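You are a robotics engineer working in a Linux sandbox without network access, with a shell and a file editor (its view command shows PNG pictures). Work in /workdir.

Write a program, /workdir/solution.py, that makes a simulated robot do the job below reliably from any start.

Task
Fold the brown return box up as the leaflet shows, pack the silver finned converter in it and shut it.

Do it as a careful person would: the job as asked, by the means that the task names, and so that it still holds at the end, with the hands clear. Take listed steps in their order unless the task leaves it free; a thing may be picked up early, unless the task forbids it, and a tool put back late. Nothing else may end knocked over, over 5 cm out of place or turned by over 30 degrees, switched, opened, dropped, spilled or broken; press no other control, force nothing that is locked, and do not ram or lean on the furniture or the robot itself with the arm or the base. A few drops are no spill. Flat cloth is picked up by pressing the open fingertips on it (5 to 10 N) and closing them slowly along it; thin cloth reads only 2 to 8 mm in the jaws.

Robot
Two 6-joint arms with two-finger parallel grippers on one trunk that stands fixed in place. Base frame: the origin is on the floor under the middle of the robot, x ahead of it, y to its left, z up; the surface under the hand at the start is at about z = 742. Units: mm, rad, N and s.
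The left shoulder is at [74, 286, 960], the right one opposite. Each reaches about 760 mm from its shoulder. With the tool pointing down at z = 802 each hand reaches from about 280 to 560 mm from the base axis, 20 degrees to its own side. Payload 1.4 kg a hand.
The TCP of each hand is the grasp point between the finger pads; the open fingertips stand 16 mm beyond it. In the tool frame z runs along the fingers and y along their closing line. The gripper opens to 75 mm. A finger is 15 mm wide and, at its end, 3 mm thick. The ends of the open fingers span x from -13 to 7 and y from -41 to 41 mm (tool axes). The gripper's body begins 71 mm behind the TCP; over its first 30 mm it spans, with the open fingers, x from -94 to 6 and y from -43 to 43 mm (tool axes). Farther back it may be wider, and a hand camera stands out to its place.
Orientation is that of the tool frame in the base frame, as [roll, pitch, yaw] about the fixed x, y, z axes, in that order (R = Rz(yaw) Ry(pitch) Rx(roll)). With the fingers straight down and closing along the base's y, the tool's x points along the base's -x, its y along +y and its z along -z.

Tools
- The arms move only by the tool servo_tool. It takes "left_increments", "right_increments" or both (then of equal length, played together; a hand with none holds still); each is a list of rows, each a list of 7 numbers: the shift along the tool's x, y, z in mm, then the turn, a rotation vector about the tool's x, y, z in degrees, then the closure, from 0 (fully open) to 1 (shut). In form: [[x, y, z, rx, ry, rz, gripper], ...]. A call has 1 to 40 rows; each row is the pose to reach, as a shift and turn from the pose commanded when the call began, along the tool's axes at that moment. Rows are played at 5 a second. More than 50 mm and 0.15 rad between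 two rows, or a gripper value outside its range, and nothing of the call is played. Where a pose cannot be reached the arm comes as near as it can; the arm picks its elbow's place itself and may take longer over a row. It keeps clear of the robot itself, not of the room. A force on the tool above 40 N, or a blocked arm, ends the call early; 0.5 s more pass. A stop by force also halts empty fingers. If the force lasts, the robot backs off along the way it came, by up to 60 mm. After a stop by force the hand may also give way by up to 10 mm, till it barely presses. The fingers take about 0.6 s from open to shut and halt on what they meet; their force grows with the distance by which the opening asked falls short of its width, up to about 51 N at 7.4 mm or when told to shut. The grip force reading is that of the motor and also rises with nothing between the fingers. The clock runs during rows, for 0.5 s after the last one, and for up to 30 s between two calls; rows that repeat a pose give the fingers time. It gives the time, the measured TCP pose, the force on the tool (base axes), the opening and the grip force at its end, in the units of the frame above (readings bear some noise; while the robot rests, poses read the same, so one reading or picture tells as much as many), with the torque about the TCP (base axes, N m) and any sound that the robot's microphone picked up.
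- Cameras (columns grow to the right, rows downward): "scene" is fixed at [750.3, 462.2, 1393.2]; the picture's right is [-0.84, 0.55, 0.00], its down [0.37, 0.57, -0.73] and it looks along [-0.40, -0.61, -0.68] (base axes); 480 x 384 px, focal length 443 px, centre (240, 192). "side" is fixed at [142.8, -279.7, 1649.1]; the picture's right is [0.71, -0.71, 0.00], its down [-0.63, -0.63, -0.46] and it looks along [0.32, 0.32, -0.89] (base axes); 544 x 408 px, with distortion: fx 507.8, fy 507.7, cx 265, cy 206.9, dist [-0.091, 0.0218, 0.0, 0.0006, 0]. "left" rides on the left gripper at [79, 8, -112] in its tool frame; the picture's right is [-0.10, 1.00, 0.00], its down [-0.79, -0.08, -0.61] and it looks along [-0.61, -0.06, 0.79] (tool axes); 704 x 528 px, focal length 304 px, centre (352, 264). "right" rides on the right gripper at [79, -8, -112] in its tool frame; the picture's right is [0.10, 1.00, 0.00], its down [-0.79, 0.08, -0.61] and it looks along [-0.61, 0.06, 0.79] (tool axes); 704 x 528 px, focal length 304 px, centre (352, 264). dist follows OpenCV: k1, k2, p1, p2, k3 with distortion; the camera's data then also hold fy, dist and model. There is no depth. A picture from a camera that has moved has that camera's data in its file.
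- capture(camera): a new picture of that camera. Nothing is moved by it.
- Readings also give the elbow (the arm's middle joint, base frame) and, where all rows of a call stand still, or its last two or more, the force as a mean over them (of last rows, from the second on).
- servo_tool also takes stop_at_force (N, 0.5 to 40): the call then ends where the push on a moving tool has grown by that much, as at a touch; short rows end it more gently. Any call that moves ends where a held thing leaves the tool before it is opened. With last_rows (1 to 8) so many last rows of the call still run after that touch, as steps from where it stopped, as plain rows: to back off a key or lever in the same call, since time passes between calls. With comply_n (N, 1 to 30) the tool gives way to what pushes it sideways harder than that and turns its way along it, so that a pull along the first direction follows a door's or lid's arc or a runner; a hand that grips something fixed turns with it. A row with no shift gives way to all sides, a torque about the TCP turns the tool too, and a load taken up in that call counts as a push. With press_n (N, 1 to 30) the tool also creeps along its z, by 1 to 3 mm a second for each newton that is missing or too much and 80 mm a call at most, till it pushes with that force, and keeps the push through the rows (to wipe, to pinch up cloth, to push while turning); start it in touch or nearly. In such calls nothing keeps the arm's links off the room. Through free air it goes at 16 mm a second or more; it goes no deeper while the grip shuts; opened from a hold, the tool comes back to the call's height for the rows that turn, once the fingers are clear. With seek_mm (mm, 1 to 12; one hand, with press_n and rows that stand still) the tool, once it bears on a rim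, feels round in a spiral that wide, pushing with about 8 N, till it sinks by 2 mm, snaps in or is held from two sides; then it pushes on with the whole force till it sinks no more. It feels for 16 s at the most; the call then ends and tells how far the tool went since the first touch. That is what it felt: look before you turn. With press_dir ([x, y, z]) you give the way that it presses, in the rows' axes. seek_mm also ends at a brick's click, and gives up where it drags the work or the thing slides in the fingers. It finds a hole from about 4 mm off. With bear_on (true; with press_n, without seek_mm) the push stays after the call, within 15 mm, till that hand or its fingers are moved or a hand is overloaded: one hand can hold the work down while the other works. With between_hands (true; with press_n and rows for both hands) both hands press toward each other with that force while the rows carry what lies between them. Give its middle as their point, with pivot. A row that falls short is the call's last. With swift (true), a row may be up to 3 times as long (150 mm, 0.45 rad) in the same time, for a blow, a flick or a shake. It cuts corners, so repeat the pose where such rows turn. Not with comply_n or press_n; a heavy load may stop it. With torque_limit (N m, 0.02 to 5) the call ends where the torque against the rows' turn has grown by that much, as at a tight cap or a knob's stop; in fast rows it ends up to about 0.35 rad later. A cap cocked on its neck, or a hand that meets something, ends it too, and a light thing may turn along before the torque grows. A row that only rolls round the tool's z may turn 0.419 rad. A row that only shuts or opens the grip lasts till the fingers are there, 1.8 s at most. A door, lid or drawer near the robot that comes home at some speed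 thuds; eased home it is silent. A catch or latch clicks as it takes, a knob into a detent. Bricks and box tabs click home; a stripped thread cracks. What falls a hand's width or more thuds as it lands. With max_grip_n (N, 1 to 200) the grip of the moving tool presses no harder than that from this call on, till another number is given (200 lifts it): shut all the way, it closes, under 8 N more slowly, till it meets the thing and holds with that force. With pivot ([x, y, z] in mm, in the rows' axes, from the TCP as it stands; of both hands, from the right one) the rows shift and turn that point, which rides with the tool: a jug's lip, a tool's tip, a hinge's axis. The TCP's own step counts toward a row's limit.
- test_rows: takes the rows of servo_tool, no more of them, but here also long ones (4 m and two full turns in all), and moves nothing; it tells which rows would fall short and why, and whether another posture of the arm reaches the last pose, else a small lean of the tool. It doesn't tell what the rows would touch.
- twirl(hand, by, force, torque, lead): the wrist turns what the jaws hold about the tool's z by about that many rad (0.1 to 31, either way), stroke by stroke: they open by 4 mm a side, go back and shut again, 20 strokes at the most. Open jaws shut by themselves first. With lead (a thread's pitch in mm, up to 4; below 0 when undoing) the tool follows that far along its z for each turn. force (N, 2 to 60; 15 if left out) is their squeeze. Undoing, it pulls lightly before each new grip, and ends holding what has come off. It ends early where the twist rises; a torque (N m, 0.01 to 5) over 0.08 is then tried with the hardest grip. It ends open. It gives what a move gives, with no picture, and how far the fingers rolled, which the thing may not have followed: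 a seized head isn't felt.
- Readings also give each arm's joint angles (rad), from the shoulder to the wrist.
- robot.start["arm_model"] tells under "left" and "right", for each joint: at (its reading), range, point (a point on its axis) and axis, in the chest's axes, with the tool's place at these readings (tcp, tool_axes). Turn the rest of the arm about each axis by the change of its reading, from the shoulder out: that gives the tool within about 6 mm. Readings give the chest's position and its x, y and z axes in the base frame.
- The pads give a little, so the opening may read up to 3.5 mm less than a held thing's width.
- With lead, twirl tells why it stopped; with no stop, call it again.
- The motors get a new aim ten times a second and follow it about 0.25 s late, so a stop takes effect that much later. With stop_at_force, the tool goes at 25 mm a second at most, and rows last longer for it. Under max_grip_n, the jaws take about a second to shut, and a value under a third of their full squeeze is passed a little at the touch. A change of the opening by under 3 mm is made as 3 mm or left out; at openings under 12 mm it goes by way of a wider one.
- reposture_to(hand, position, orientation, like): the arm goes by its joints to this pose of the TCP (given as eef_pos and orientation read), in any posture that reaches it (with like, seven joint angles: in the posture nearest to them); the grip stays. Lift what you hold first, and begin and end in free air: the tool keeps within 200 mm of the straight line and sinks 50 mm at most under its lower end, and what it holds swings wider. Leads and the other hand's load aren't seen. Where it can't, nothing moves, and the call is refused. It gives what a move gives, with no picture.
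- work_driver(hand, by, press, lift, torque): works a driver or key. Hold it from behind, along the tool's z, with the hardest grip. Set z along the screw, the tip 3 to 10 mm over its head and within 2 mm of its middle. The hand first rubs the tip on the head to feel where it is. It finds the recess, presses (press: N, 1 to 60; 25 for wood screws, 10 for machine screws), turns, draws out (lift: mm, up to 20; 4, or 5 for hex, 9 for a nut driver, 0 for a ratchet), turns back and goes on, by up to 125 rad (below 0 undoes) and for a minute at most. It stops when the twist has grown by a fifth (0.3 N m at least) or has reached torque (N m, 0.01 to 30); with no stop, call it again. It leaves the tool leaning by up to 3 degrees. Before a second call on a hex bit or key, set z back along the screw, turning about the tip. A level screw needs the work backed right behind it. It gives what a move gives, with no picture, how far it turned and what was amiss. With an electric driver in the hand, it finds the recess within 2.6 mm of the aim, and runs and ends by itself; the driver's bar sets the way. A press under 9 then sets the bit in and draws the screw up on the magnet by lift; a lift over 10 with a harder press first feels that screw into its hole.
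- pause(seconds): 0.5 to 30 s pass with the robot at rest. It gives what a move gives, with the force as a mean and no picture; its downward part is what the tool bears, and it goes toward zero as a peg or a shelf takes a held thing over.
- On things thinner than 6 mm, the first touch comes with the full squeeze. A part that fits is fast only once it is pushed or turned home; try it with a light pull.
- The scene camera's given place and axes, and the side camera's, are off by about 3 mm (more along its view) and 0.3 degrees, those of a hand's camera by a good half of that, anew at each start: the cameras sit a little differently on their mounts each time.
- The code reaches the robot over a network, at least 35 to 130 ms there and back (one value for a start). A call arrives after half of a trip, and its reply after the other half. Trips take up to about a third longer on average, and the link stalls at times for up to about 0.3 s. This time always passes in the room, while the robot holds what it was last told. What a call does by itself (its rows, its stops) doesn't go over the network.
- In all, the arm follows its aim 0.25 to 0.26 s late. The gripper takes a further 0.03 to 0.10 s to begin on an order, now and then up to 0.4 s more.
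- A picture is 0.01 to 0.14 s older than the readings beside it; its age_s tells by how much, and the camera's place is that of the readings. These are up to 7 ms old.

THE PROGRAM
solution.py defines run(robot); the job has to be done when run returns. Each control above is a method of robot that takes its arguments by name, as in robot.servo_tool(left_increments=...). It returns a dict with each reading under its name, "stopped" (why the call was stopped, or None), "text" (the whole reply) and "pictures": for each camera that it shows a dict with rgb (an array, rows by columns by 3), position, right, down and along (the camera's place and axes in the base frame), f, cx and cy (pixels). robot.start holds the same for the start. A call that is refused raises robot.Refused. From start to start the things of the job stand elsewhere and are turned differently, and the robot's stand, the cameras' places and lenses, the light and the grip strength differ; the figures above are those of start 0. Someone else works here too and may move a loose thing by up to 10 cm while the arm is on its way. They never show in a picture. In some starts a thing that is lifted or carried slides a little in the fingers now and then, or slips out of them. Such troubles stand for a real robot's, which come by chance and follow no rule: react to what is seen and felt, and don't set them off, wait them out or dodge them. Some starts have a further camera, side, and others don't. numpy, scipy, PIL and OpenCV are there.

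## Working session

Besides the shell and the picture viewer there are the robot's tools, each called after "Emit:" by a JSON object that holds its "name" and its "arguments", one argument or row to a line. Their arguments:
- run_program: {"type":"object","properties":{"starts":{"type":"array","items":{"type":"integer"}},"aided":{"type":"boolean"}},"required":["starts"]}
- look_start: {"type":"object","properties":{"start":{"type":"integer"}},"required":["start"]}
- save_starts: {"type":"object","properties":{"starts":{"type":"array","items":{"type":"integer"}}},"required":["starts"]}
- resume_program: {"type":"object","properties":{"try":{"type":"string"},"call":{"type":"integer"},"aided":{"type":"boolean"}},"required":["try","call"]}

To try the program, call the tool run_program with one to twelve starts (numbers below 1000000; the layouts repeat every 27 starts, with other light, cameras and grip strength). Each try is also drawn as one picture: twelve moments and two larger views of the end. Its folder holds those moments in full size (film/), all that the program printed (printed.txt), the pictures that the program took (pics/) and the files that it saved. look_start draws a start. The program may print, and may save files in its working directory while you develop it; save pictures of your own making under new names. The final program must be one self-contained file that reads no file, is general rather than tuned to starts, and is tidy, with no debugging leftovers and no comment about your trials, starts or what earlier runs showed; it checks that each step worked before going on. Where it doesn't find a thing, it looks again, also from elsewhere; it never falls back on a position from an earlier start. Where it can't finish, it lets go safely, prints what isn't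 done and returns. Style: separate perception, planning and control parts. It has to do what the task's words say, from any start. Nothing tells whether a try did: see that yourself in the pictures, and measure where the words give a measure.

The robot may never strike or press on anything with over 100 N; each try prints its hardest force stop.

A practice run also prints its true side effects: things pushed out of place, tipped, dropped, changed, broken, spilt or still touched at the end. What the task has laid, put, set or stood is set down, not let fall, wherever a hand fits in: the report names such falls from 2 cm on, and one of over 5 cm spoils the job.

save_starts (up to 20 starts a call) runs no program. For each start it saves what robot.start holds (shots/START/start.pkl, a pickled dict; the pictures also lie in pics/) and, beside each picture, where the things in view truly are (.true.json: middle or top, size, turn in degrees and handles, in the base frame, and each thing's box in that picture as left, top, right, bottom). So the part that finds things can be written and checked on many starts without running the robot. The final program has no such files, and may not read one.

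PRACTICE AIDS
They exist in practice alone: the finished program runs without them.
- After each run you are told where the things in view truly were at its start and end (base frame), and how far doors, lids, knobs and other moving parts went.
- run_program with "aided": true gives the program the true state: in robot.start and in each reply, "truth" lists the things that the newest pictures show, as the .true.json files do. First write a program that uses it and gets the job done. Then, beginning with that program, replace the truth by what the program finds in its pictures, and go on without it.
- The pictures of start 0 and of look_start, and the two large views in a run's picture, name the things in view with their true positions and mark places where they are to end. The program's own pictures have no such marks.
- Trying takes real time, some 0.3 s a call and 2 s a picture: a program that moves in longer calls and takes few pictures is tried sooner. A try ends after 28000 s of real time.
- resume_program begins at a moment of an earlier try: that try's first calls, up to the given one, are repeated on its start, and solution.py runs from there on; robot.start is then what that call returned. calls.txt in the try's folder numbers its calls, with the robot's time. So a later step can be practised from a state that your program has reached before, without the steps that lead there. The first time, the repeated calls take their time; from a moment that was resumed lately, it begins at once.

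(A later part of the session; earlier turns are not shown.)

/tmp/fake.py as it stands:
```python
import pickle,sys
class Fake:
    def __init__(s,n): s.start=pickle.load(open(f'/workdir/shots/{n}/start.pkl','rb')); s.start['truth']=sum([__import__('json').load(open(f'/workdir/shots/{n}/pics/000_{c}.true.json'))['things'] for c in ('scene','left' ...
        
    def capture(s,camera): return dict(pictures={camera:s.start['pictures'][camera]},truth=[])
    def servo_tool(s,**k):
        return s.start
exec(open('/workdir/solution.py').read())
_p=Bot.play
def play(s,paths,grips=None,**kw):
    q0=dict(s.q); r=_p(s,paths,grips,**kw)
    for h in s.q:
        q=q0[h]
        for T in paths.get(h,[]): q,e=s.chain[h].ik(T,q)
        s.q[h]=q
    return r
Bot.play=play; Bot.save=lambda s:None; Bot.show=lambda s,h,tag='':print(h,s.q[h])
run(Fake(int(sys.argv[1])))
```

```bash
cd /workdir/dev; cat rig.py; cat model.py
```

```text
HANDS = ('left', 'right')
HAND = {1: 'left', -1: 'right'}
STIFF = np.array([80, 80, 80, 10, 10, 10.]); DRAG = np.array([.5, .8, .6, .1, .07, .06]); FLEX = 0.06
class Aim:
    """The fingertips' pose T and opening, and the force F (base axes) that the tool point `at` is to put on the work."""
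    def __init__(s, T, opening=None, F=(0, 0, 0), at=(0, 0, 0)):
        s.T, s.opening, s.F, s.at = T, opening, np.array(F, float), np.array(at, float)
    def point(s): return apply(s.T, s.at)
def spot(B, p, R, opening=None, F=(0, 0, 0), finger=0, x=0.):
    at = np.array([x, finger * (opening or 0) / 2, 0.])
    return Aim(B @ pose(R, np.array(p, float) - R @ at), opening, B[:3, :3] @ F, at)
def between(A, B, step, turn):
    P = interp(A.T, B.T, step, turn); n = len(P)
    return [Aim(T, A.opening + (B.opening - A.opening) * (k + 1) / n, A.F + (B.F - A.F) * (k + 1) / n, B.at) for k, T in enumerate(P)]
CHECK = None
class Rig:
    def __init__(s, robot, start=None):
        s.robot = robot; s.last = robot.start; s.start = start = start or robot.start
        s.model = {h: ArmModel(start, h) for h in HANDS}
        s.log = []; s.calls = 0; s.truth = {}; s.bias = {h: np.zeros(3) for h in HANDS}
        s.qc = {h: s.joints(h) for h in HANDS}; s.qd = dict(s.qc)
        s.cmd = {h: read_pose(robot.start, h) for h in HANDS}
        s.now = {h: Aim(s.tip(h), 75.0) for h in HANDS}
    def joints(s, h):
        return s.model[h].chain.ik(read_pose(s.last, h), np.array(s.last[h + '_joint angles'])[Chain.JOINTS], -0.1)[0]
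    def tip(s, h):
        q = s.joints(h)
        return s.model[h].tip(q - FLEX * (s.qc[h] - q))
    def point(s, h): return apply(s.tip(h), s.now[h].at)
    def push(s, h):
        q = s.joints(h); _, P, A = s.model[h].chain.frames(q)
        J = np.cross(A, s.point(h) - P) / 1000
        return np.linalg.lstsq(J / DRAG[:, None], STIFF * (s.qc[h] - q) / DRAG, rcond=None)[0]
    def plan(s, h, path):
        q = s.qd[h]; out = []; m = s.model[h]
        for k, a in enumerate(path):
            q, e = m.solve(a.T, q)
            if e > 0.5: raise RuntimeError('unreachable %s row %d of %d err %.1f q %s p %s' % (h, k, len(path), e, q, a.T[:3, 3]))
            _, P, A = m.chain.frames(q)
            tau = np.cross(A, a.point() - P) @ a.F / 1000
            out.append((q, np.clip(q + (1 + FLEX) * tau / STIFF, m.chain.lo + 0.005, m.chain.hi - 0.005), a))
        return out
    def play(s, paths, **kw):
        n = max(len(p) for p in paths.values()); Q = {}
        for h, path in paths.items():
            Q[h] = s.plan(h, path); Q[h] += Q[h][-1:] * (n - len(path))
        if CHECK: CHECK(s, Q)
        fine = {h: [] for h in Q}; prev = {h: s.qc[h] for h in Q}
        for k in range(n):
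            gaps = [pose_gap(s.model[h].chain.fk(Q[h][k][1]), s.model[h].chain.fk(prev[h])) for h in Q]
            m = int(max(max(np.linalg.norm(d[:3]) / 42, np.linalg.norm(d[3:]) / 0.13) for d in gaps)) + 1
            for h in Q:
                qd, q, a = Q[h][k]
                fine[h] += [(qd, prev[h] + (q - prev[h]) * (j + 1) / m, a) for j in range(m)]; prev[h] = q
        Q = fine; n = len(Q[h])
        for i in range(0, n, 40):
            args = {}
            for h in paths:
                rows = []
                for qd, q, a in Q[h][i:i + 40]:
                    T = s.model[h].chain.fk(q); D = inv(s.cmd[h]) @ T
                    rows.append([*map(float, D[:3, 3]), *map(float, np.degrees(rotvec(D[:3, :3]))), float(np.clip(1 - a.opening / 75, 0, 1))])
                args[h + '_increments'] = rows; s.cmd[h], s.qc[h], s.qd[h], s.now[h] = T, q, qd, a
            s.last = s.robot.servo_tool(**args, **kw); s.note()
            if s.last['stopped'] and 'held thing' in s.last['stopped']:
                k = i + int(s.last['stopped'].split('row ')[1].split()[0]) - 1
                for h in paths: s.cmd[h] = read_pose(s.last, h); s.qc[h] = s.joints(h); s.qd[h] = Q[h][k][0]
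                print('  slipped'); return s.play({h: [a for _, _, a in Q[h][k:]] for h in paths}, **kw)
            if 'out of reach' in s.last['text'] or (s.last['stopped'] and 'stop_at_force' not in kw): raise RuntimeError('call cut short')
            if s.last['stopped']:
                print('STOPPED', s.last['stopped'])
                for h in paths: s.cmd[h] = read_pose(s.last, h); s.qd[h] = s.qc[h] = s.joints(h); s.now[h] = Aim(s.tip(h), s.now[h].opening)
                break
        return s.last
    def state(s): return dict(cmd=dict(s.cmd), qc=dict(s.qc), qd=dict(s.qd), now={h: dict(vars(a)) for h, a in s.now.items()})
    def note(s):
        s.calls += 1
        s.log.append(dict(kind='move', r={k: v for k, v in s.last.items() if k != 'pictures'}, **s.state()))
        if 'truth' in s.last: s.truth.update(truth_of(s.last))
        for l in s.last['text'].split('\n'):
            if not l.startswith(('time_s', 'left_', 'right_', 'chest', 'left joints', 'right joints', 'stops so far', 'stopped in')): print('  NOTE', l)
    def go(s, step=30., turn=0.12, hold=0, options={}, **targets):
        paths = {}
        for h, Ts in targets.items():
            A = s.now[h]; A = Aim(s.model[h].tip(s.qd[h]), A.opening, A.F, A.at); paths[h] = []
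            for T in (Ts if isinstance(Ts, list) else [Ts]):
                T = Aim(T.T, A.opening if T.opening is None else T.opening, T.F, T.at)
                paths[h] += between(A, T, step, turn); A = T
            paths[h] += [A] * hold
        return s.play(paths, **options)
    def move(s, h, aims, step=30., hold=0, **kw): return s.go(step=step, hold=hold, **{h: aims}, **kw)
    def insist(s, h, aim, axes=None, tries=3, within=1.2):
        """Bring the tool point to the aim against whatever resists, along the given axes."""
        extra = np.zeros(3); P = np.eye(3) if axes is None else np.array(axes).T @ np.array(axes)
        for _ in range(tries):
            e = P @ (aim.point() - s.point(h))
            if np.linalg.norm(e) < within: return True
            extra += e
            s.move(h, Aim(shift(extra) @ aim.T, aim.opening, aim.F, aim.at), 3, 1)
        return np.linalg.norm(P @ (aim.point() - s.point(h))) < 2 * within
    def follow(s, h, aims, within=1.5, tries=3, gain=0.8, limit=35, step=4, turn=0.07, tag=None, B=None):
        """Take the tool point through the aims one by one; what it falls short by is added to the command and kept."""
        for aim in aims:
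            for k in range(tries):
                s.move(h, Aim(shift(s.bias[h]) @ aim.T, aim.opening, aim.F, aim.at), step, 0, turn=turn)
                e = aim.point() - s.point(h)
                if np.linalg.norm(e) < within: break
                s.bias[h] = s.bias[h] + gain * e; s.bias[h] *= min(1, limit / np.linalg.norm(s.bias[h]))
            if tag: s.show(h, '%s k%d o%.0f' % (tag, k, s.last[h + '_opening']), B)
    def pause(s, t): s.last = s.robot.pause(seconds=t); s.note()
    def snap(s, cam):
        r = s.robot.capture(camera=cam); s.seen = r; s.calls += 1
        if 'truth' in r: s.truth.update(truth_of(r))
        s.log.append(dict(kind='pic', cam=cam, r=r, truth=dict(s.truth), last={k: v for k, v in s.last.items() if k != 'pictures'}, **s.state()))
        return r['pictures'][cam]
    def save(s): pickle.dump(dict(start=s.start, log=s.log, model={h: (m.x, m.tip_in_camera) for h, m in s.model.items()}), open('log.pkl', 'wb'))
    def show(s, h, tag, B):
        t = s.truth
        ang = {''.join(w[0] for w in k.split()): v['now'] for k, v in t.items() if 'now' in v}
        old = getattr(s, 'shown', {}); new = {k: v for k, v in ang.items() if abs(v - old.get(k, 0)) > 0.9}; s.shown = {**old, **new}
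        bx = t.get('box'); where = '%d %d %d %d' % (*bx['centre'][:2], bx['yaw'] + 90, bx['tilt']) if bx else ''
        same = where == getattr(s, 'where', None); s.where = where
        f = lambda v: ' '.join('%.1f' % x for x in v)
        print('%s %s %s F %s |%s| %s' % (tag, h[0], f(apply(inv(B), s.point(h))), f(B[:3, :3].T @ s.push(h)), ' '.join('%s=%.0f' % kv for kv in new.items()), '' if same else where))
# Box frame: origin under the middle of the base panel, u (x) from the front wall to the back wall, v (y) to the left.
THICK = 3.0
def mirrored(half):
    return half + [(u, -v) for u, v in half[::-1]]
def flipped(outline):
    return [(u, -v) for u, v in outline[::-1]]
SIDE = [(45.7, 81.5), (45.7, 119.5), (-45.7, 119.5), (-45.7, 81.5)]
FRONT_EAR = [(-45.7, 84.5), (-45.7, 117.5), (-74.0, 117.5), (-94.0, 107.5), (-94.0, 84.5)]
BACK_EAR = [(91.5, 84.5), (91.5, 107.5), (71.3, 117.5), (45.7, 117.5), (45.7, 84.5)]
WING = [(168.7, 77.0), (157.3, 107.0), (127.0, 107.0), (113.9, 100.6), (104.7, 94.3), (98.6, 88.3), (95.2, 83.3), (93.5, 77.0)]
# name: parent, point on the crease, direction of the crease (folding up is positive), outline
PANELS = {
    'base': (None, (0, 0), (1, 0), mirrored([(49, 81.5), (-49, 81.5)])),
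    'left side': ('base', (0, 81.5), (1, 0), SIDE),
    'right side': ('base', (0, -81.5), (-1, 0), flipped(SIDE)),
    'left front ear': ('left side', (-45.7, 0), (0, 1), FRONT_EAR),
    'right front ear': ('right side', (-45.7, 0), (0, 1), flipped(FRONT_EAR)),
    'left back ear': ('left side', (45.7, 0), (0, -1), BACK_EAR),
    'right back ear': ('right side', (45.7, 0), (0, -1), flipped(BACK_EAR)),
    'front wall': ('base', (-49, 0), (0, 1), mirrored([(-49, 81.5), (-54, 83), (-87, 83)])),
    'wall top': ('front wall', (-87, 0), (0, 1), mirrored([(-87, 78.5), (-94, 78.5)])),
    'inner wall': ('wall top', (-94, 0), (0, 1), mirrored([(-94, 78.5), (-129, 75.6), (-129, 62), (-132, 60), (-132, 29), (-129, 27)])),
    'back wall': ('base', (49, 0), (0, -1), mirrored([(87, 81.5), (49, 81.5)])),
    'lid': ('back wall', (87, 0), (0, -1), mirrored([(175.5, 78), (168.7, 78), (168.7, 77), (93.5, 77), (93.5, 78), (87, 78)])),
    'left lid wing': ('lid', (0, 77), (1, 0), WING),
    'right lid wing': ('lid', (0, -77), (-1, 0), flipped(WING)),
    'lid flap': ('lid', (175, 0), (0, -1), mirrored([(205, 60.5), (175, 72.5)])),
}
SLOT = [(-39.7, 26.6), (-44, 26.6), (-44, 62.6), (-39.7, 62.6)]
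SLOTS = [SLOT, flipped(SLOT)]
NAMES = list(PANELS)

def panel_frames(angles):
    out = {}
    for name, (parent, at, axis, _) in PANELS.items():
        T = np.eye(4)
        if parent:
            R = rodrigues((*axis, 0), np.radians(angles.get(name, 0.0)))
            p = np.array([*at, THICK / 2])
            T[:3, :3], T[:3, 3] = R, p - R @ p
            T = out[parent] @ T
        out[name] = T
    return out

def apply(T, P):
    return np.asarray(P, float) @ T[:3, :3].T + T[:3, 3]

def outline_samples(step=3.0):
    """Points along every cut edge of the card, on both faces: panel index, point, outward normal, edge id."""
    rows = []; eid = 0
    for i, name in enumerate(NAMES):
        for poly in [PANELS[name][3]] + (SLOTS if name == 'base' else []):
            poly = np.array(poly, float)
            for a, b in zip(poly, np.roll(poly, -1, 0)):
                L = np.linalg.norm(b - a); t = (b - a) / L; eid += 1
                n = max(1, int((L - 2) / step))
                if L < 2.5: continue
                for s in (np.arange(n) + 0.5) / n * (L - 2) + 1:
                    for z in (0, THICK):
                        rows.append([i, *(a + t * s), z, t[1], -t[0], 0, t[0], t[1], 0, eid])
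    return np.array(rows)
```

```bash
cd /workdir/dev; cat e11.py; sed -n 100,176p e9.py; cat base.py kin.py arm.py
```

```text
START, FROM = 1, ('031_start1', 'turn2')
def turn2(g):
    carry(g, [(380, 66, 95), (372, 60, 100), (364, 54, 105)]); g.snap('scene'); g.snap('side'); g.pause(0.5); locate(g)
def holder(g, force=27, u=34, v=12):
    at = lambda z, f=0: pad(g, u, z, -44, 0, 0, -f, v, 0)
    g.move('left', [at(70), at(16)], hold=1)
    g.move('left', [at(5), at(5, force / 2), at(5, force)], 5, 1); g.show('left', 'hold', g.B); locate(g)
def front_up(g):
    holder(g); h = 'right'; N = 12; V = 20
    at = lambda u, z, fu=0, fz=0: pad(g, u, z, 6, 40, fu, fz, V)
    g.move(h, [at(-139, 70), at(-138, 14)], hold=1)
    g.move(h, at(-136, 1, 0, -3), 5, 1)
    g.move(h, [at(-129, 0, 2, -3), at(-128, 0, 0.4 * N, -3), at(-127, 0, 0.7 * N, -4), at(-127, 0, N, -4)], 3, 1); g.show(h, 'push', g.B)
    def arc(b):
        w = np.interp(b, [0, 24, 60, 100], [0, 10, 8, 2]); F = chain(w, b)['inner wall']; t = w + b
        edge = apply(F, (-129, 0, 0)); tilt = 6; depth = np.interp(t, [60, 90], [0, 9])
        c, n = cs(max(t, 90 - tilt)); down = np.interp(t, [0, 15, 35, 60, 90, 180], [-5, -8, 3, 10, 10, 90])
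        f = np.interp(t, [0, 35, 60, 90, 180], [N, N, 7, 5, 7]); fc, fn = cs(down)
        return pad(g, edge[0] + depth * c + np.interp(t, [0, 60], [2, 0]), edge[2] - depth * n, tilt, 40, f * fc, -f * fn, V)
    for bs in (np.arange(0, 18.1, 1.5), np.arange(20, 39, 3)):
        g.move(h, [arc(b) for b in bs], 5, 1); g.show(h, 'fold', g.B)
    def grip(w, wt, t, opening=0, fu=0, fz=0, r=17, tilt=None, finger=0):
        p = apply(panel_frames({'front wall': w, 'wall top': wt, 'inner wall': t - w - wt})['inner wall'], (-94 - r, 0, 0 if finger else 1.5))
        return pad(g, p[0], p[2], 90 - t if tilt is None else tilt, opening, fu, fz, V, finger)
    g.move(h, [grip(14, 28, 54, 36, 6, 2, 36, 22, -1), grip(22, 24, 56, 30, 3, 2, 30, 34, -1), grip(22, 24, 56, 22, 2, 1, 17, 34, -1)], 3, 1, turn=0.05); g.show(h, 'under', g.B)
    g.move(h, [grip(18, 24, 58)], 5, 3); g.show(h, 'pinch %.1f' % g.last[h + '_opening'], g.B)
    g.move(h, [grip(0, 20, 70, 0, -2, -8), grip(0, 15, 90, 0, -3, -9)], 5, 1, turn=0.07); g.show(h, 'bend', g.B)
    g.move(h, [grip(0, 15, 110, 0, -3, -9)], 5, 1, turn=0.07); g.show(h, 'bend', g.B)
    u, _, z = apply(inv(g.B), g.point(h)); r = np.hypot(u + 93, z - 5)
    def lay(t, f=0, tilt=None, opening=48):
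        c, n = cs(t - 90 + 14); a, b = cs(t)
        return pad(g, -92.5 - r * a - 1.5 * b, 6 + r * b - 1.5 * a, np.interp(t, [110, 140], [-6, 6]) if tilt is None else tilt, opening, f * c, -f * n, V)
    g.move(h, [lay(110, 7, -20, 0), lay(112, 7, -16, 14), lay(113, 7, -6)], 3, 1); g.show(h, 'open', g.B)
    t, f = 112, 8.5
    for _ in range(12):
        g.move(h, lay(min(t + 12, 176), f), 3); u, _, z = apply(inv(g.B), g.point(h)); now = np.degrees(np.arctan2(z - 6, -92.5 - u)) % 360 + 3
        f += 1.2 if now - t < 4 else -0.5 if now - t > 14 else 0; t = now; g.show(h, 'lay %.0f %.1f' % (t, f), g.B)
        if t > 168: break
    g.move(h, pad(g, -92 + r, 6, 6, 48, 0, -12, V), 4, 1); g.show(h, 'lay', g.B)
    back = [Aim(a.T, a.opening, a.F * 0, a.at) for a in map(lay, range(170, 100, -10))]
    g.move(h, back + [pad(g, -108, 35, 6, 52, v=V), pad(g, -108, 60, 6, 52, v=V)], 8); g.show(h, 'rest', g.B); g.snap(h)
def roll(g):
    h = 'right'; U = [g.B[:3, 0]]; UZ = [g.B[:3, 0], g.B[:3, 2]]; V = 12
    P = lambda *a: pad(g, *a, v=V)
    g.move(h, [P(-112, 25, 25, 56), P(-106, 3, 34, 56), P(-100, 1, 34, 56, 0, -2), P(-88, 1, 34, 56, 2, -2)], 8, 1); g.show(h, 'seat', g.B)
    def arc(w):
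        c, n = cs(w); r = np.interp(w, [30, 90], [28, 29]); f = 6
        return P(-49 - r * c - 1.5 * n, 1.5 + r * n - 1.5 * c, np.interp(w, [30, 80], [34, 45]), 58, f * n, f * c * 0.8)
    g.move(h, [P(-82, 4, 34, 56, 3, 1), P(-79, 9, 34, 56, 3, 2)] + [arc(w) for w in range(30, 51, 5)], 3, 1); g.show(h, 'wall', g.B)
    F = lambda aims, **k: g.follow(h, aims, tag='f', B=g.B, **k)
    F([arc(w) for w in (60, 70, 78)], tries=1); F([arc(87)]); g.snap(h)
    F([P(-51.5, 29, 45, o, 4.5, fz) for o, fz in ((36, -1), (28, -4), (21, -8))], tries=2)
    F([P(-51, z, tilt, o, fu, fz) for z, tilt, o, fu, fz in ((27, 42, 17, 5, -12), (25, 34, 16, 4, -12), (24, 24, 15, 3, -12), (22, 12, 14, 2, -10), (18, 0, 13, 1, -8), (16, 0, 9, 0, -8))], tries=2, within=2)
    g.snap(h); g.snap('left')
    g.move(h, Aim(g.now[h].T, 0, g.now[h].F), 3, 3); g.show(h, 'squeeze %.1f' % g.last[h + '_opening'], g.B)
    g.move(h, [P(-56, 14, 0, 20)] * 3 + [P(-60, 70, 0, 28)], 8, 2); g.show(h, 'off', g.B); g.snap(h)
STAGES = [drag, left_side, right_side, ears, turn, turn2, front_up, roll]
    """How many of the aims, from the first on, the hand can reach."""
    q = g.qd[h]
    for k, a in enumerate(aims):
        q, err = g.model[h].solve(a.T, q, margin)
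        if err > 0.5: return k
    return len(aims)
def carry(g, goals):
    """Slide the box through these poses, holding a side wall."""
    Bs = [g.B] + [box_pose([x, y, np.radians(w)]) for x, y, w in goals]
    while len(Bs) > 1:
        def at(s, flip, B, th, opening=0, up=0):
            return in_panel(B, HAND[s] + ' side', {HAND[s] + ' side': th}, (0, s * (81.5 + 18 + up)), (0, -s, 0), (-flip, 0, 0), opening)
        n, h, s, flip = max((reach(g, h, [at(s, flip, Bs[0], 78, 0, 55)] + [at(s, flip, B, 78) for B in Bs]) - 1, h, s, flip) for h in HANDS for s in (1, -1) for flip in (1, -1))
        print('carry', n, h, s, flip); assert n > 1
        th0 = angle(g, HAND[s] + ' side', 66); a = lambda *k: at(s, flip, *k)
        first = lambda up: Aim(pose(a(g.B, 78).T[:3, :3], a(g.B, th0 + 3, 0, up).T[:3, 3]), 36)
        g.move(h, [first(55), first(2)], hold=1)
        g.move(h, [a(g.B, 76, 14), a(g.B, 78)], 8, 2); g.show(h, 'pinch', g.B)
        g.move(h, [a(B, 78, 0, 2) for B in Bs[:n]], 10, 2, turn=0.08); Bs = Bs[n - 1:]; g.B = Bs[0]; g.show(h, 'there', g.B)
        g.move(h, [a(g.B, 75, 20)] * 3 + [a(g.B, 75, 24, 55)], 12); g.show(h, 'off', g.B)
        g.move(h, park(g, 1 if h == 'left' else -1))
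def turn(g):
    carry(g, [(364 + w / 4, 85 - w / 6, w) for w in range(10, 91, 10)]); g.snap('scene'); g.snap('side'); g.pause(0.5); locate(g)
def park(g, s, z=130):
    return spot(shift([350, 85, 740]), (0, s * 215, z), tool(-s * 65, 20, 0))
def press(g, h, u, v, force, az, tilt=36, opening=45, high=70, side=(0, 0)):
    R = tool(az, tilt, 0); at = lambda z, f=0: spot(g.B, (u, v, z), R, opening, (0, 0, -f), x=7)
    g.move(h, [at(high), at(14)], hold=1)
    g.move(h, [at(3), at(3, force / 2), at(3, force)], 5, 1); g.show(h, 'hold', g.B); locate(g)
def chain(w, b):
    iw = min(12, b / 2) + max(0, b - 147)
    return panel_frames({'front wall': w, 'wall top': b - iw, 'inner wall': iw})
def pad(g, u, z, tilt, opening, fu=0, fz=0, v=8, finger=-1):
    """The outer (or inner) finger's tip at u, z; the jaws close along u."""
    R = ry(-tilt) @ rz(-90) @ DOWN
    return spot(g.B, (u, v, z), R, opening, (fu, 0, fz), finger * np.sign(R[0, 1]))
def front_up(g):
    press(g, 'left', 34, 0, 27, 180, 44, 14); h = 'right'; N = 12
    at = lambda u, z, fu=0, fz=0: pad(g, u, z, 6, 40, fu, fz)
    g.move(h, [at(-139, 70), at(-138, 14)], hold=1)
    g.move(h, at(-136, 1, 0, -3), 5, 1)
    g.move(h, [at(-129, 0, 2, -3), at(-128, 0, 0.4 * N, -3), at(-127, 0, 0.7 * N, -4), at(-127, 0, N, -4)], 3, 1); g.show(h, 'push', g.B)
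    def arc(b):
        w = np.interp(b, [0, 24, 60, 100], [0, 10, 8, 2]); F = chain(w, b)['inner wall']; t = w + b
        edge = apply(F, (-129, 0, 0)); tilt = np.interp(t, [70, 110, 150, 180], [6, 20, 20, 10]); depth = np.interp(t, [60, 90], [0, 9])
        c, n = cs(max(t, 90 - tilt)); down = np.interp(t, [0, 15, 35, 60, 90, 180], [-5, -8, 3, 10, 10, 90])
        f = np.interp(t, [0, 35, 60, 90, 180], [N, N, 7, 6, 7]); fc, fn = cs(down)
        return pad(g, edge[0] + depth * c + np.interp(t, [0, 60], [2, 0]), edge[2] - depth * n, tilt, np.interp(t, [70, 130], [40, 16]), f * fc, -f * fn)
    for bs in (np.arange(0, 18.1, 1.5), np.arange(20, 51, 3), np.arange(54, 91, 4), np.arange(96, 151, 6), np.arange(155, 181, 5)):
        g.move(h, [arc(b) for b in bs], 5, 1); g.show(h, 'fold', g.B)
    back = [Aim(a.T, a.opening, a.F * 0, a.at) for a in map(arc, range(170, 80, -10))]
    g.move(h, back + [pad(g, -108, 35, 6, 16), pad(g, -108, 60, 6, 52)], 8); g.show(h, 'rest', g.B); g.snap(h)
def roll(g):
    h = 'right'; U = [g.B[:3, 0]]; UZ = [g.B[:3, 0], g.B[:3, 2]]
    g.move(h, [pad(g, -103, 60, 6, 52), pad(g, -102, 12, 6, 52)], hold=1)
    g.move(h, [pad(g, -100, 1, 6, 52, 0, -2), pad(g, -90, 1, 6, 52, 3, -2), pad(g, -88, 1, 6, 52, 9, -2)], 3, 1); g.show(h, 'push', g.B)
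    def arc(w):
        c, n = cs(w); T = 2.5 * min(1, w / 14) + 1; N = np.interp(w, [0, 15, 50], [9, 9, 4])
        return pad(g, -49 - 38 * c, 1 + 38 * n, 6, 52, N * c + T * n, T * c - N * n)
    g.move(h, [arc(w) for w in range(0, 52, 3)], 5, 1); g.show(h, 'wall', g.B)
    g.move(h, [pad(g, -84, 28, 6, 52), pad(g, -104, 18, 15, 52), pad(g, -100, 3, 30, 52), pad(g, -88, 3, 30, 52)], 6, 1); g.show(h, 'seat', g.B)
    def arc(w):
        c, n = cs(w); r = np.interp(w, [30, 90], [27, 24]); f = 190 / r * 0.9
        return pad(g, -49 - r * c - 1.5 * n, 1.5 + r * n - 1.5 * c, np.interp(w, [30, 80], [30, 42]), 52, f * n, f * c * 0.8)
    g.move(h, [pad(g, -80, 5, 30, 52, 3, 1), pad(g, -76, 9, 30, 52, 5, 3)] + [arc(w) for w in range(35, 61, 5)], 3, 1); g.show(h, 'wall', g.B)
    g.move(h, [arc(w) for w in range(65, 81, 5)], 3, 1); g.show(h, 'wall', g.B)
    a = pad(g, -50, 26, 42, 52, 6, 1); g.move(h, a, 3, 1); g.show(h, 'wall', g.B); g.insist(h, a, UZ, 4, 1); g.show(h, 'wall', g.B)
    g.snap(h)
    for z, tilt, opening, fu, fz in ((26, 36, 42, 6, 0), (26, 24, 38, 3, -4), (26, 10, 35, 1, -7), (23, 0, 30, 0, -7), (14, 0, 22, 0, -5), (12, 0, 8, 0, -3)):
        a = pad(g, -50, z, tilt, opening, fu, fz); g.move(h, a, 3, 1, turn=0.05); g.show(h, 'roll %.1f' % g.last[h + '_opening'], g.B)
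        g.insist(h, a, UZ, 2, 2); g.show(h, '   ', g.B)
        if not FAKE and angle(g, 'front wall', 90) < 60: return
        if tilt == 24:
            a = g.now['left']; g.move('left', ease(g, 'left') + [Aim(shift(g.B[:3, :3] @ [40, 0, 45]) @ a.T), park(g, 1)]); g.show(h, 'alone', g.B); g.snap('left')
    g.snap(h)
    g.move(h, [pad(g, -56, 14, 0, 20)] * 3 + [pad(g, -60, 70, 0, 28)], 8, 2); g.show(h, 'off', g.B); g.snap(h)
STAGES = [drag, left_side, right_side, ears, turn, front_up, roll]
import numpy as np, cv2, pickle, time
from scipy.spatial.transform import Rotation as Rot
np.set_printoptions(precision=2, suppress=True, linewidth=200)

def pose(R, p):
    T = np.eye(4); T[:3, :3] = R; T[:3, 3] = p
    return T
def rx(a): return Rot.from_euler('x', a, degrees=True).as_matrix()
def ry(a): return Rot.from_euler('y', a, degrees=True).as_matrix()
def rz(a): return Rot.from_euler('z', a, degrees=True).as_matrix()
DOWN = np.diag([-1., 1., -1.])
def read_pose(r, h):
    return pose(Rot.from_euler('xyz', r[h + '_orientation']).as_matrix(), r[h + '_eef_pos'])
def interp(A, B, step=30., turn=0.1):
    w = Rot.from_matrix(A[:3, :3].T @ B[:3, :3]).as_rotvec()
    n = max(1, int(np.ceil(max(np.linalg.norm(B[:3, 3] - A[:3, 3]) / step, np.linalg.norm(w) / turn))))
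    return [pose(A[:3, :3] @ Rot.from_rotvec(w * k / n).as_matrix(), A[:3, 3] + (B[:3, 3] - A[:3, 3]) * k / n) for k in range(1, n + 1)]

class Bot:
    def __init__(s, robot):
        s.r = robot; s.last = robot.start
        s.cmd = {h: read_pose(robot.start, h) for h in ('left', 'right')}
        s.grip = {h: 1 - robot.start[h + '_opening'] / 75. for h in ('left', 'right')}
        s.log = []
        s.chain = {h: Chain(robot.start, h) for h in ('left', 'right')}
        s.q = {h: np.array(robot.start[h + '_joint angles'])[Chain.JOINTS] for h in ('left', 'right')}
    def rows(s, h, poses, grips):
        inv = np.linalg.inv(s.cmd[h]); out = []
        for T, g in zip(poses, grips):
            D = inv @ T
            out.append([*map(float, D[:3, 3]), *map(float, np.degrees(Rot.from_matrix(D[:3, :3]).as_rotvec())), float(np.clip(g, 0, 1))])
        return out
    def play(s, paths, grips=None, **kw):
        n = max(len(p) for p in paths.values())
        paths = {h: list(p) + [p[-1]] * (n - len(p)) for h, p in paths.items()}
        G = {}
        for h in paths:
            q = s.q[h]
            for k, T in enumerate(paths[h]):
                q, e = s.chain[h].ik(T, q, 0.01)
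                if e > 0.5: raise RuntimeError('unreachable %s row %d of %d err %.1f q %s p %s' % (h, k, n, e, q, T[:3, 3]))
        for h in paths:
            g = (grips or {}).get(h, s.grip[h])
            G[h] = [g] * n if np.isscalar(g) else list(g) + [g[-1]] * (n - len(g))
        for i in range(0, n, 40):
            args = {h + '_increments': s.rows(h, paths[h][i:i + 40], G[h][i:i + 40]) for h in paths}
            s.last = s.r.servo_tool(**args, **kw)
            for h in paths:
                s.cmd[h] = paths[h][i:i + 40][-1]; s.grip[h] = G[h][i:i + 40][-1]
            s.log.append(dict(kind='move', cmd={h: T.copy() for h, T in s.cmd.items()}, r={k: v for k, v in s.last.items() if k != 'pictures'}))
            for h in paths: s.q[h] = np.array(s.last[h + '_joint angles'])[Chain.JOINTS]
            for l in s.last['text'].split('\n'):
                if not l.startswith(('time_s', 'left_', 'right_', 'chest', 'left joints', 'right joints')): print('  NOTE', l)
            if s.last['stopped']:
                print('STOPPED', s.last['stopped'])
                for h in paths: s.cmd[h] = read_pose(s.last, h)
                break
        return s.last
    def go(s, step=30., turn=0.1, grips=None, **targets):
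        return s.play({h: interp(s.cmd[h], T, step, turn) for h, T in targets.items()}, grips)
    def show(s, h, tag=''):
        M = read_pose(s.last, h); D = np.linalg.inv(s.cmd[h]) @ M
        print(tag, h, 't=%.1f' % s.last['time_s'], 'pos', M[:3, 3], 'lag', M[:3, 3] - s.cmd[h][:3, 3], 'rot', np.degrees(Rot.from_matrix(D[:3, :3]).as_rotvec()), 'F', s.last[h + '_force'], 'open', s.last[h + '_opening'])
    def snap(s, cam):
        r = s.r.capture(camera=cam)
        s.log.append(dict(kind='pic', cam=cam, cmd={h: T.copy() for h, T in s.cmd.items()}, r=r, last={k: v for k, v in s.last.items() if k != 'pictures'}))
        return r
    def save(s, name='log.pkl'):
        pickle.dump(dict(start=s.r.start, log=s.log), open(name, 'wb'))

def tool(az, tilt, roll=0.):
    return rz(az) @ ry(-tilt) @ rz(roll) @ DOWN

def path_ok(b, h, path, margin=0.05, q=None):
    q = b.q[h] if q is None else q
    for T in path:
        q, e = b.chain[h].ik(T, q, margin)
        if e > 0.5: return False
    return True
def truth_of(r):
    return {t['name'].replace('brown return box', '').strip() or 'box': t for t in r['truth']}
import numpy as np
from scipy.spatial.transform import Rotation as Rot

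def rodrigues(k, a):
    K = np.array([[0, -k[2], k[1]], [k[2], 0, -k[0]], [-k[1], k[0], 0]])
    return np.eye(3) + np.sin(a) * K + (1 - np.cos(a)) * K @ K

def rotvec(R):
    w = np.array([R[2, 1] - R[1, 2], R[0, 2] - R[2, 0], R[1, 0] - R[0, 1]]) / 2
    s, c = np.linalg.norm(w), (np.trace(R) - 1) / 2
    if c < -0.9: return Rot.from_matrix(R).as_rotvec()
    return w if s < 1e-9 else w / s * np.arctan2(s, c)

class Chain:
    JOINTS = [0, 1, 3, 4, 5, 6]
    def __init__(s, start, h):
        m = start['arm_model'][h]; J = s.JOINTS
        C = np.array(start['chest axes']).T; c = np.array(start['chest position'])
        s.at = np.array(m['at'])[J]
        s.lo, s.hi = np.array(m['range'])[J].T
        s.point = np.array(m['point'])[J] @ C.T + c
        ax = np.array(m['axis'])[J] @ C.T
        s.axis = ax / np.linalg.norm(ax, axis=1)[:, None]
        U, _, V = np.linalg.svd(C @ np.array(m['tool_axes']).T)
        s.tool = np.eye(4); s.tool[:3, :3] = U @ V; s.tool[:3, 3] = C @ np.array(m['tcp']) + c
    def frames(s, q):
        R, t = np.eye(3), np.zeros(3); P, A = [], []
        for p, k, a in zip(s.point, s.axis, q - s.at):
            P.append(R @ p + t); A.append(R @ k)
            Q = rodrigues(k, a)
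            t = t + R @ (p - Q @ p); R = R @ Q
        T = np.eye(4); T[:3, :3] = R @ s.tool[:3, :3]; T[:3, 3] = R @ s.tool[:3, 3] + t
        return T, np.array(P), np.array(A)
    def fk(s, q): return s.frames(q)[0]
    def jac(s, q):
        T, P, A = s.frames(q)
        return T, np.vstack([np.cross(A, T[:3, 3] - P).T, A.T])
    def ik(s, T, q, margin=0.0, iters=40):
        q = np.array(q, float); W = np.array([1, 1, 1, 200, 200, 200.])
        for _ in range(iters):
            M, J = s.jac(q)
            e = np.r_[T[:3, 3] - M[:3, 3], rotvec(T[:3, :3] @ M[:3, :3].T)] * W
            if np.linalg.norm(e) < 0.02: break
            J = J * W[:, None]
            d = np.linalg.solve(J.T @ J + 25 * np.eye(6), J.T @ e)
            q = np.clip(q + d / max(1, np.abs(d).max() / 0.4), s.lo + margin, s.hi - margin)
        return q, np.linalg.norm(e)
TABLE = 740.0
TIP = pose(np.eye(3), [0, 0, 16.0])
inv = np.linalg.inv
def mount(h):
    s = 1 if h == 'left' else -1
    U, _, V = np.linalg.svd(np.array([[-0.0978 * s, -0.7869, -0.6093], [0.9952, -0.0773 * s, -0.0596 * s], [0, -0.6123, 0.7906]]))
    return pose(U @ V, [79.05, 7.6 * s, -112.15])
def shift(p): return pose(np.eye(3), p)
def pose_gap(A, B):
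    """small motion that takes B to A, in base axes"""
    return np.r_[A[:3, 3] - B[:3, 3], rotvec(A[:3, :3] @ B[:3, :3].T)]
DEG = np.pi / 180
class ArmModel:
    SIGMA = np.r_[[3 * DEG] * 6, [8, 8, 4], [0.7 * DEG] * 3, [1.5, 1.5, 3], [0.3 * DEG] * 3, [0.4 * DEG] * 6, [1.0] * 2]
    MID = np.array([.7, .7, 1.4, .8, 1.5, 0])
    def __init__(s, start, h):
        s.h = h; s.chain = Chain(start, h); s.x = np.zeros(len(s.SIGMA)); s.mount = mount(h)
        s.tip_in_camera = inv(s.mount) @ TIP
    def camera(s, q, x=None):
        x = s.x if x is None else x
        T, P, _ = s.chain.frames(q + x[:6] + x[18:24] * (q - s.MID))
        T[:3, 3] += x[24] * (P[2] - P[1]) / 264 + x[25] * (P[3] - P[2]) / 252
        B = shift([400, 0, TABLE])
        return B @ twist(x[6:12]) @ inv(B) @ T @ s.mount @ twist(x[12:18])
    def tip(s, q): return s.camera(q) @ s.tip_in_camera
    def solve(s, T, q, margin=0.01):
        """joint readings at which the fingertips truly are at T"""
        q = np.array(q, float); W = np.array([1, 1, 1, 200, 200, 200.]); c = s.chain
        for _ in range(40):
            M = s.tip(q); e = pose_gap(T, M) * W
            if np.linalg.norm(e) < 0.03: break
            _, P, A = c.frames(q + s.x[:6])
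            J = np.vstack([np.cross(A, M[:3, 3] - P).T, A.T]) * W[:, None]
            d = np.linalg.solve(J.T @ J + 25 * np.eye(6), J.T @ e)
            q = np.clip(q + d / max(1, np.abs(d).max() / 0.4), c.lo + margin, c.hi - margin)
        return q, np.linalg.norm(e)
    def joints_of_picture(s, p, q):
        return s.chain.ik(cam_pose(p) @ inv(s.mount), q, -0.1)[0]

def box_pose(b): return pose(rz(np.degrees(b[2])), [b[0], b[1], TABLE])

def calibrate(models, views, box, box_sigma=(30, 30, 0.2)):
    """views: (hand, q, T box->camera, H)"""
    n = len(ArmModel.SIGMA); at = {'left': 0, 'right': n}
    sigma = np.r_[ArmModel.SIGMA, ArmModel.SIGMA, box_sigma]
    x0 = np.r_[np.zeros(2 * n), box]; x = np.r_[models['left'].x, models['right'].x, box]
    floor = np.diag(np.r_[[0.35] * 3, [0.06 * DEG] * 3] ** 2)
    whiten = [np.linalg.cholesky(inv(2 * inv(H) + floor)).T for _, _, _, H in views]
    def gap(x, v):
        h, q, T, _ = v
        E = inv(models[h].camera(q, x[at[h]:at[h] + n])) @ box_pose(x[-3:]) @ inv(T)
        return np.r_[E[:3, 3], rotvec(E[:3, :3])]
    for it in range(5):
        A = np.eye(len(x)); g = (x - x0) / sigma; chi = []
        for v, W in zip(views, whiten):
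            r = W @ gap(x, v); cols = np.r_[at[v[0]]:at[v[0]] + n, 2 * n:2 * n + 3]
            J = np.array([(W @ gap(x + 1e-3 * sigma[i] * np.eye(len(x))[i], v) - r) / 1e-3 for i in cols]).T
            w = 1 / (1 + r @ r / 25) if it > 1 else 1.0
            A[np.ix_(cols, cols)] += w * J.T @ J; g[cols] += w * J.T @ r; chi.append(np.linalg.norm(r))
        x = x - sigma * np.linalg.solve(A, g)
    for h in at: models[h].x = x[at[h]:at[h] + n]
    return x[-3:], np.array(chi)

def fingertip_pixel(p, guess):
    """Where the end of an open finger shows against a plain light background, or None."""
    x0, y0 = np.round(guess).astype(int) - [20, 12]
    patch = p['rgb'][y0:y0 + 26, x0:x0 + 40].astype('f4').mean(-1)
    patch = cv2.resize(patch, None, fx=4, fy=4, interpolation=cv2.INTER_CUBIC)
    dark, light = np.percentile(patch[72:], 8), np.median(patch[:40])
    if light < 1.6 * dark or patch[:16].min() < 0.7 * light: return None
    n, label, stats, _ = cv2.connectedComponentsWithStats((patch < (dark + light) / 2).astype(np.uint8))
    if n < 2: return None
    blob = label == 1 + stats[1:, 4].argmax(); width = blob.sum(1)
    top = np.argmax(width >= 10)
    if not 8 < top < 76 or not 22 < width[top + 16] < 52: return None
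    col = np.nonzero(blob[top + 4:top + 20])[1].mean()
    return np.array([x0 + (col + 0.5) / 4 - 0.5, y0 + top / 4 - 0.5])

def tips_from_pictures(model, pictures, opening=74.8):
    """The fingertips' pose in the camera frame, from where the open fingers show."""
    ends = np.array([[6, -1, 16], [6, 1, 16]]) * [1, opening / 2 + 1.6, 1]
    C = apply(inv(model.mount), ends); bias = np.array([[-0.8, 0.7], [1.3, 0.7]]); p = pictures[0]
    seen = [[q for q in (fingertip_pixel(k, project(p, c)) for k in pictures) if q is not None] for c in C]
    if not all(seen): return None
    pix = np.array([np.median(q, 0) for q in seen]) - bias
    t, r, _ = gauss_newton(lambda t: (project(p, C + t) - pix).ravel(), np.zeros(3), np.array([2., 2., 4.]), 0.5)
    return shift(t) @ inv(model.mount) @ TIP
```

View /workdir/start0/pics/000_scene.png

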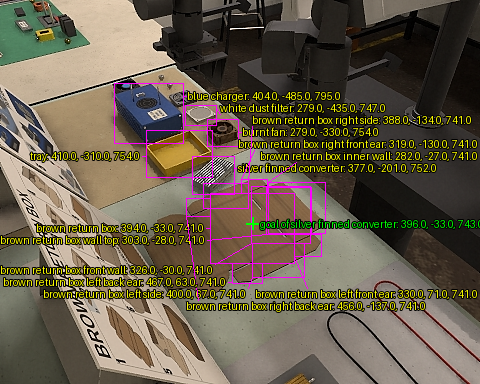

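```bash
cd /workdir; ls runs | tail -20; ls runs/037_start1 runs/037_start1/film runs/037_start1/pics; ls v | tail -50; cat dev/fake.py dev/clear.py dev/mont.py
```

```text
019_start1
020_start1
021_start1
022_start1
023_start1
024_start1
025_start1
026_start1
027_start1
028_start1
029_start1
030_start1
031_start1
032_start1
033_start1
034_start1
035_start1
036_start1
037_start1
038_start1
runs/037_start1:
calls.txt
film
film.png
log.pkl
pics
printed.txt
solution.py
state_look.pkl
state_square.pkl

runs/037_start1/film:
00_199s.png
01_199s.png
02_199s.png
03_209s.png
04_209s.png
05_209s.png
06_209s.png
07_209s.png
08_209s.png
09_219s.png
10_219s.png
11_219s.png

runs/037_start1/pics:
101_left.json
101_left.png
102_right.json
102_right.png
107_right.json
107_right.png
112_left.json
112_left.png
113_right.json
113_right.png
115_right.json
115_right.png
a.png
b.png
scene0.png
scene1.png
scene2.png
import sys,pickle,numpy as np
src=open('/workdir/solution.py').read(); G={}; exec(src,G); exec(open('/workdir/dev/clear.py').read(),G); G['CHECK']=G['clearance']; G['FROM']=None; G['FAKE']=True
from scipy.spatial.transform import Rotation as Rot
class R:
    class Refused(Exception): pass
    def __init__(s,n):
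        s.start=pickle.load(open(f'/workdir/shots/{n}/start.pkl','rb')); s.cur={k:v for k,v in s.start.items() if k not in('truth','arm_model')}
        s.cur['text']='time_s'; s.cur['stopped']=None
        s.ch={h:G['Chain'](s.start,h) for h in('left','right')}
    def servo_tool(s,**k):
        s.cur=dict(s.cur)
        for h in('left','right'):
            rows=k.get(h+'_increments')
            if not rows: continue
            assert len(rows)<=40
            T0=G['read_pose'](s.cur,h); q=np.array(s.cur[h+'_joint angles'])[G['Chain'].JOINTS]; prev=np.eye(4)
            for r in rows:
                D=G['pose'](Rot.from_rotvec(np.radians(r[3:6])).as_matrix(),r[:3]); T=T0@D
                d=np.linalg.inv(prev)@D; prev=D
                assert np.linalg.norm(d[:3,3])<50 and np.linalg.norm(G['rotvec'](d[:3,:3]))<0.15,('row too long',d)
                q,e=s.ch[h].ik(T,q,0)
            s.cur[h+'_eef_pos']=T[:3,3]; s.cur[h+'_orientation']=Rot.from_matrix(T[:3,:3]).as_euler('xyz'); s.cur[h+'_joint angles']=np.insert(q,2,0)
            n=len(rows); s.cur[h+'_opening']=75*(1-rows[-1][6])
        s.cur['time_s']+=n*.2+.5
        return s.cur
    def pause(s,seconds): return s.cur
    def capture(s,camera): return dict(pictures=s.start['pictures'])
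import os; os.chdir('/tmp')
G['run'](R(int(sys.argv[1])))

# offline clearance model
from scipy.spatial import cKDTree
def _box(x, y, d, step=6):
    g = [np.linspace(a, b, max(2, int(abs(b - a) / step) + 1)) for a, b in (x, y, d)]
    P = np.stack(np.meshgrid(*g, indexing='ij'), -1).reshape(-1, 3)
    on = sum((P[:, i] == g[i][0]) | (P[:, i] == g[i][-1]) for i in range(3)) > 0
    return P[on] * [1, 1, -1]
_F = []
for d in np.r_[0:30:3, 30:82:6]:
    x0 = np.interp(d, [0, 20, 40, 58, 66], [-6, -20, -40, -65, -94]); t = np.interp(d, [0, 20, 40, 60], [3, 6, 13, 27])
    for x in np.linspace(x0, 7, int((7 - x0) / 5) + 2):
        _F += [(x, 0, -d), (x, t, -d)]
_F = np.array(_F)
_BODY = np.vstack([_box((-90, 6), (-48, 48), (82, 107), 8), _box((66, 92), (-13, 13), (115, 141), 8), _box((-14, 66), (-4, 4), (129, 137), 8)] +
                  [[(-44 + 31 * np.cos(a), 31 * np.sin(a), -d) for a in np.arange(0, 6.28, .4)] for d in range(107, 200, 10)])
def hand_points(opening):
    f = _F + [0, opening / 2, 0]
    return np.vstack([f, f * [1, -1, 1], _BODY])
def arm_points(m, q):
    _, P, _ = m.chain.frames(q + m.x[:6]); P = P + m.x[6:9]
    seg = lambda a, b: [a + (b - a) * t for t in np.linspace(0, 1, 8)]
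    return np.array(seg(P[2], P[3]) + seg(P[3], P[4]) + seg(P[4], P[5]))
def panel_gap(P, B, angles, skip=()):
    best = (1e9, '')
    for name, F in panel_frames(angles).items():
        if name in skip: continue
        L = apply(inv(B @ F), P); poly = np.array(PANELS[name][3]); lo, hi = np.r_[poly.min(0), 0], np.r_[poly.max(0), 3]
        d = np.linalg.norm(np.maximum(np.maximum(lo - L, L - hi), 0), axis=1).min()
        best = min(best, (d, name))
    return best
def clearance(rig, Q):
    n = len(next(iter(Q.values()))); worst = dict(hands=1e9, shelf=1e9, table=1e9, joint=1e9)
    for k in range(n):
        H, A = {}, {}
        for h in HANDS:
            q, a = (Q[h][k][0], Q[h][k][2]) if h in Q else (rig.qd[h], rig.now[h])
            L = hand_points(a.opening); H[h] = apply(rig.model[h].tip(q), L); A[h] = arm_points(rig.model[h], q)
            worst['table'] = min(worst['table'], H[h][L[:, 2] < -30, 2].min() - 740)
            S = H[h]; worst['shelf'] = min(worst['shelf'], np.hypot(np.maximum(S[:, 0] - 165, 0), np.maximum(S[:, 2] - 855, 0)).min())
            if h in Q:
                c = rig.model[h].chain; worst['joint'] = min(worst['joint'], np.degrees(np.minimum(Q[h][k][1] - c.lo, c.hi - Q[h][k][1]).min()))
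        tl, tr = cKDTree(H['left']), cKDTree(H['right'])
        d = min(tl.query(H['right'])[0].min(), tl.query(A['right'])[0].min() - 40, tr.query(A['left'])[0].min() - 40, cKDTree(A['left']).query(A['right'])[0].min() - 70)
        worst['hands'] = min(worst['hands'], d)
    bad = {k: round(v) for k, v in worst.items() if v < dict(hands=15, shelf=15, table=8, joint=3)[k]}
    if bad: print('   !! call', rig.calls + 1, bad)
import sys,cv2,numpy as np,glob
# usage: mont.py out cols scale files...
out,cols,sc=sys.argv[1],int(sys.argv[2]),float(sys.argv[3])
ims=[]
for f in sys.argv[4:]:
    im=cv2.imread(f); im=cv2.resize(im,None,fx=sc,fy=sc,interpolation=cv2.INTER_AREA if sc<1 else cv2.INTER_CUBIC)
    cv2.putText(im,f.split('/')[-1][:-4],(4,16),0,0.55,(0,255,255),1,cv2.LINE_AA); ims.append(im)
H=max(i.shape[0] for i in ims);W=max(i.shape[1] for i in ims)
ims=[cv2.copyMakeBorder(i,0,H-i.shape[0],0,W-i.shape[1],0) for i in ims]
while len(ims)%cols: ims.append(np.zeros_like(ims[0]))
cv2.imwrite(out,np.vstack([np.hstack(ims[i:i+cols]) for i in range(0,len(ims),cols)]))
```

```bash
cd /workdir; python3 dev/mont.py v/m.png 2 0.9 runs/037_start1/pics/101_left.png runs/037_start1/pics/102_right.png runs/037_start1/pics/112_left.png runs/037_start1/pics/113_right.png; cat runs/037_start1/printed.txt | tail -30; cat runs/036_start1/printed.txt | tail -50
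```

```text
== look call 70 t=202
over l -11.7 -0.4 64.2 F -0.9 -0.1 -0.8 |ls=70 rs=66 lfe=84 rfe=84 lbe=76 rbe=79| 388 72 90 0
down l -11.1 0.8 48.9 F -0.9 -0.3 -0.6 || 
down l -9.3 2.6 36.0 F 0.3 0.0 -0.3 |ls=71| 
down l -6.8 1.2 34.3 F -0.8 0.2 -4.4 |ls=73 lbe=74 rbe=76| 
close 68 l -0.5 4.7 18.0 F -1.0 0.2 -3.7 |ls=92 rs=68 lbe=58 rbe=55 bw=1 l=1| 371 62 84 1
close 62 l 0.2 5.7 16.4 F -1.7 -0.1 -4.1 |rbe=59| 370 62 84 1
close 56 l 1.8 6.8 9.2 F -1.5 0.1 -3.4 |ls=70 lbe=59 rbe=62 bw=-0| 370 62 84 0
close 50 l 2.1 5.7 8.4 F -2.3 -0.0 -3.7 || 369 62 84 0
back l 6.1 9.4 5.5 F 3.4 0.1 -2.7 || 
== square call 85 t=219
hold l 39.0 12.6 0.2 F -0.8 0.4 -26.9 |ls=70 rs=66 lfe=84 rfe=84 lbe=76 rbe=78| 369 56 105 0
push r -127.1 20.2 1.0 F 11.6 0.0 -3.3 || 
fold r -123.8 19.8 21.9 F 11.7 0.1 1.1 |fw=8 wt=9 iw=8| 369 57 105 0
fold r -117.0 19.8 36.2 F 9.2 0.0 -0.5 |fw=14 wt=15 iw=13| 
under r -101.1 19.3 40.0 F 3.4 -0.3 -1.8 |fw=18 wt=33 iw=7| 
pinch 2.0 r -99.7 19.1 37.6 F 0.9 -0.1 -1.6 |fw=17 iw=8| 
bend r -93.5 18.5 29.4 F -3.3 -0.1 -11.5 |fw=-0 iw=55| 
bend r -86.4 18.4 27.3 F -3.6 -0.2 -10.0 |wt=27 iw=82| 
open r -73.1 19.1 22.2 F 4.1 0.1 -1.8 |fw=4 wt=37 iw=106| 
lay 160 8.0 r -67.8 19.0 16.4 F 3.9 0.1 -2.3 |iw=125| 
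lay 181 7.5 r -69.1 17.7 7.0 F -0.8 0.2 -7.6 |fw=-0 wt=32 iw=149| 
lay r -68.5 18.2 7.1 F 0.2 0.0 -13.4 |wt=30 iw=150| 
rest r -109.1 22.9 55.9 F 0.2 -0.1 2.2 |fw=5 wt=19 iw=81| 369 56 105 0
== front_up call 94 t=251
seat r -88.6 10.1 1.7 F 1.8 0.4 -1.6 || 
wall r -68.5 10.8 27.3 F 5.6 -0.2 1.1 |fw=51| 
f k0 o59 r -61.2 10.8 30.6 F 5.3 -0.1 1.1 |fw=65 iw=79| 
f k0 o59 r -55.0 10.5 32.6 F 4.5 0.2 0.4 |rfe=96 fw=77 wt=17 iw=75| 369 57 105 0
f k0 o59 r -53.4 10.5 32.9 F 4.7 0.2 -0.5 |lfe=88 rfe=99 fw=80 iw=74| 
f k2 o59 r -52.7 11.0 28.4 F 4.7 0.8 -1.0 |lfe=87 rfe=98| 
f k1 o36 r -51.8 12.4 27.0 F 2.9 0.8 -0.4 |rfe=94 fw=82 bw=1 wt=15 iw=71| 
f k1 o29 r -50.6 12.7 30.3 F 2.5 0.7 -3.8 |rfe=97 fw=84 wt=12 iw=75| 
f k1 o22 r -49.6 13.1 33.0 F 2.9 0.1 -10.1 |rs=67 lfe=91 rfe=101 fw=87 wt=10 iw=77| 
f k1 o18 r -45.7 13.3 34.9 F 3.7 -0.6 -17.3 |ls=71 rs=69 lfe=101 rfe=111 fw=93 wt=8| 
f k1 o17 r -44.3 13.6 36.1 F 3.9 -1.3 -21.9 |ls=72 rs=70 lfe=105 rfe=115 fw=95 wt=12 iw=74| 
f k1 o16 r -44.1 13.7 38.7 F 4.2 -1.8 -25.7 |rs=72 lfe=108 rfe=118 wt=18 iw=67| 
f k1 o15 r -44.2 13.8 41.8 F 2.8 -2.1 -27.3 |ls=74 rs=73 lfe=112 rfe=121 fw=96 wt=24 iw=62| 
f k1 o12 r -43.2 13.5 45.4 F -0.1 -2.3 -27.6 |rs=74 lfe=113 rfe=123 wt=25| 
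f k1 o10 r -40.7 13.3 45.8 F -0.6 -2.4 -29.2 |ls=75 iw=63| 
squeeze 0.0 r -37.1 12.3 47.9 F -0.0 -2.3 -29.9 |rs=75 lfe=114 wt=28 iw=60| 370 57 105 0
off r -59.8 13.0 66.7 F -0.0 -0.3 0.1 |ls=70 rs=69 lfe=83 rfe=85 fw=56 wt=19 iw=79| 
== roll call 126 t=285
```

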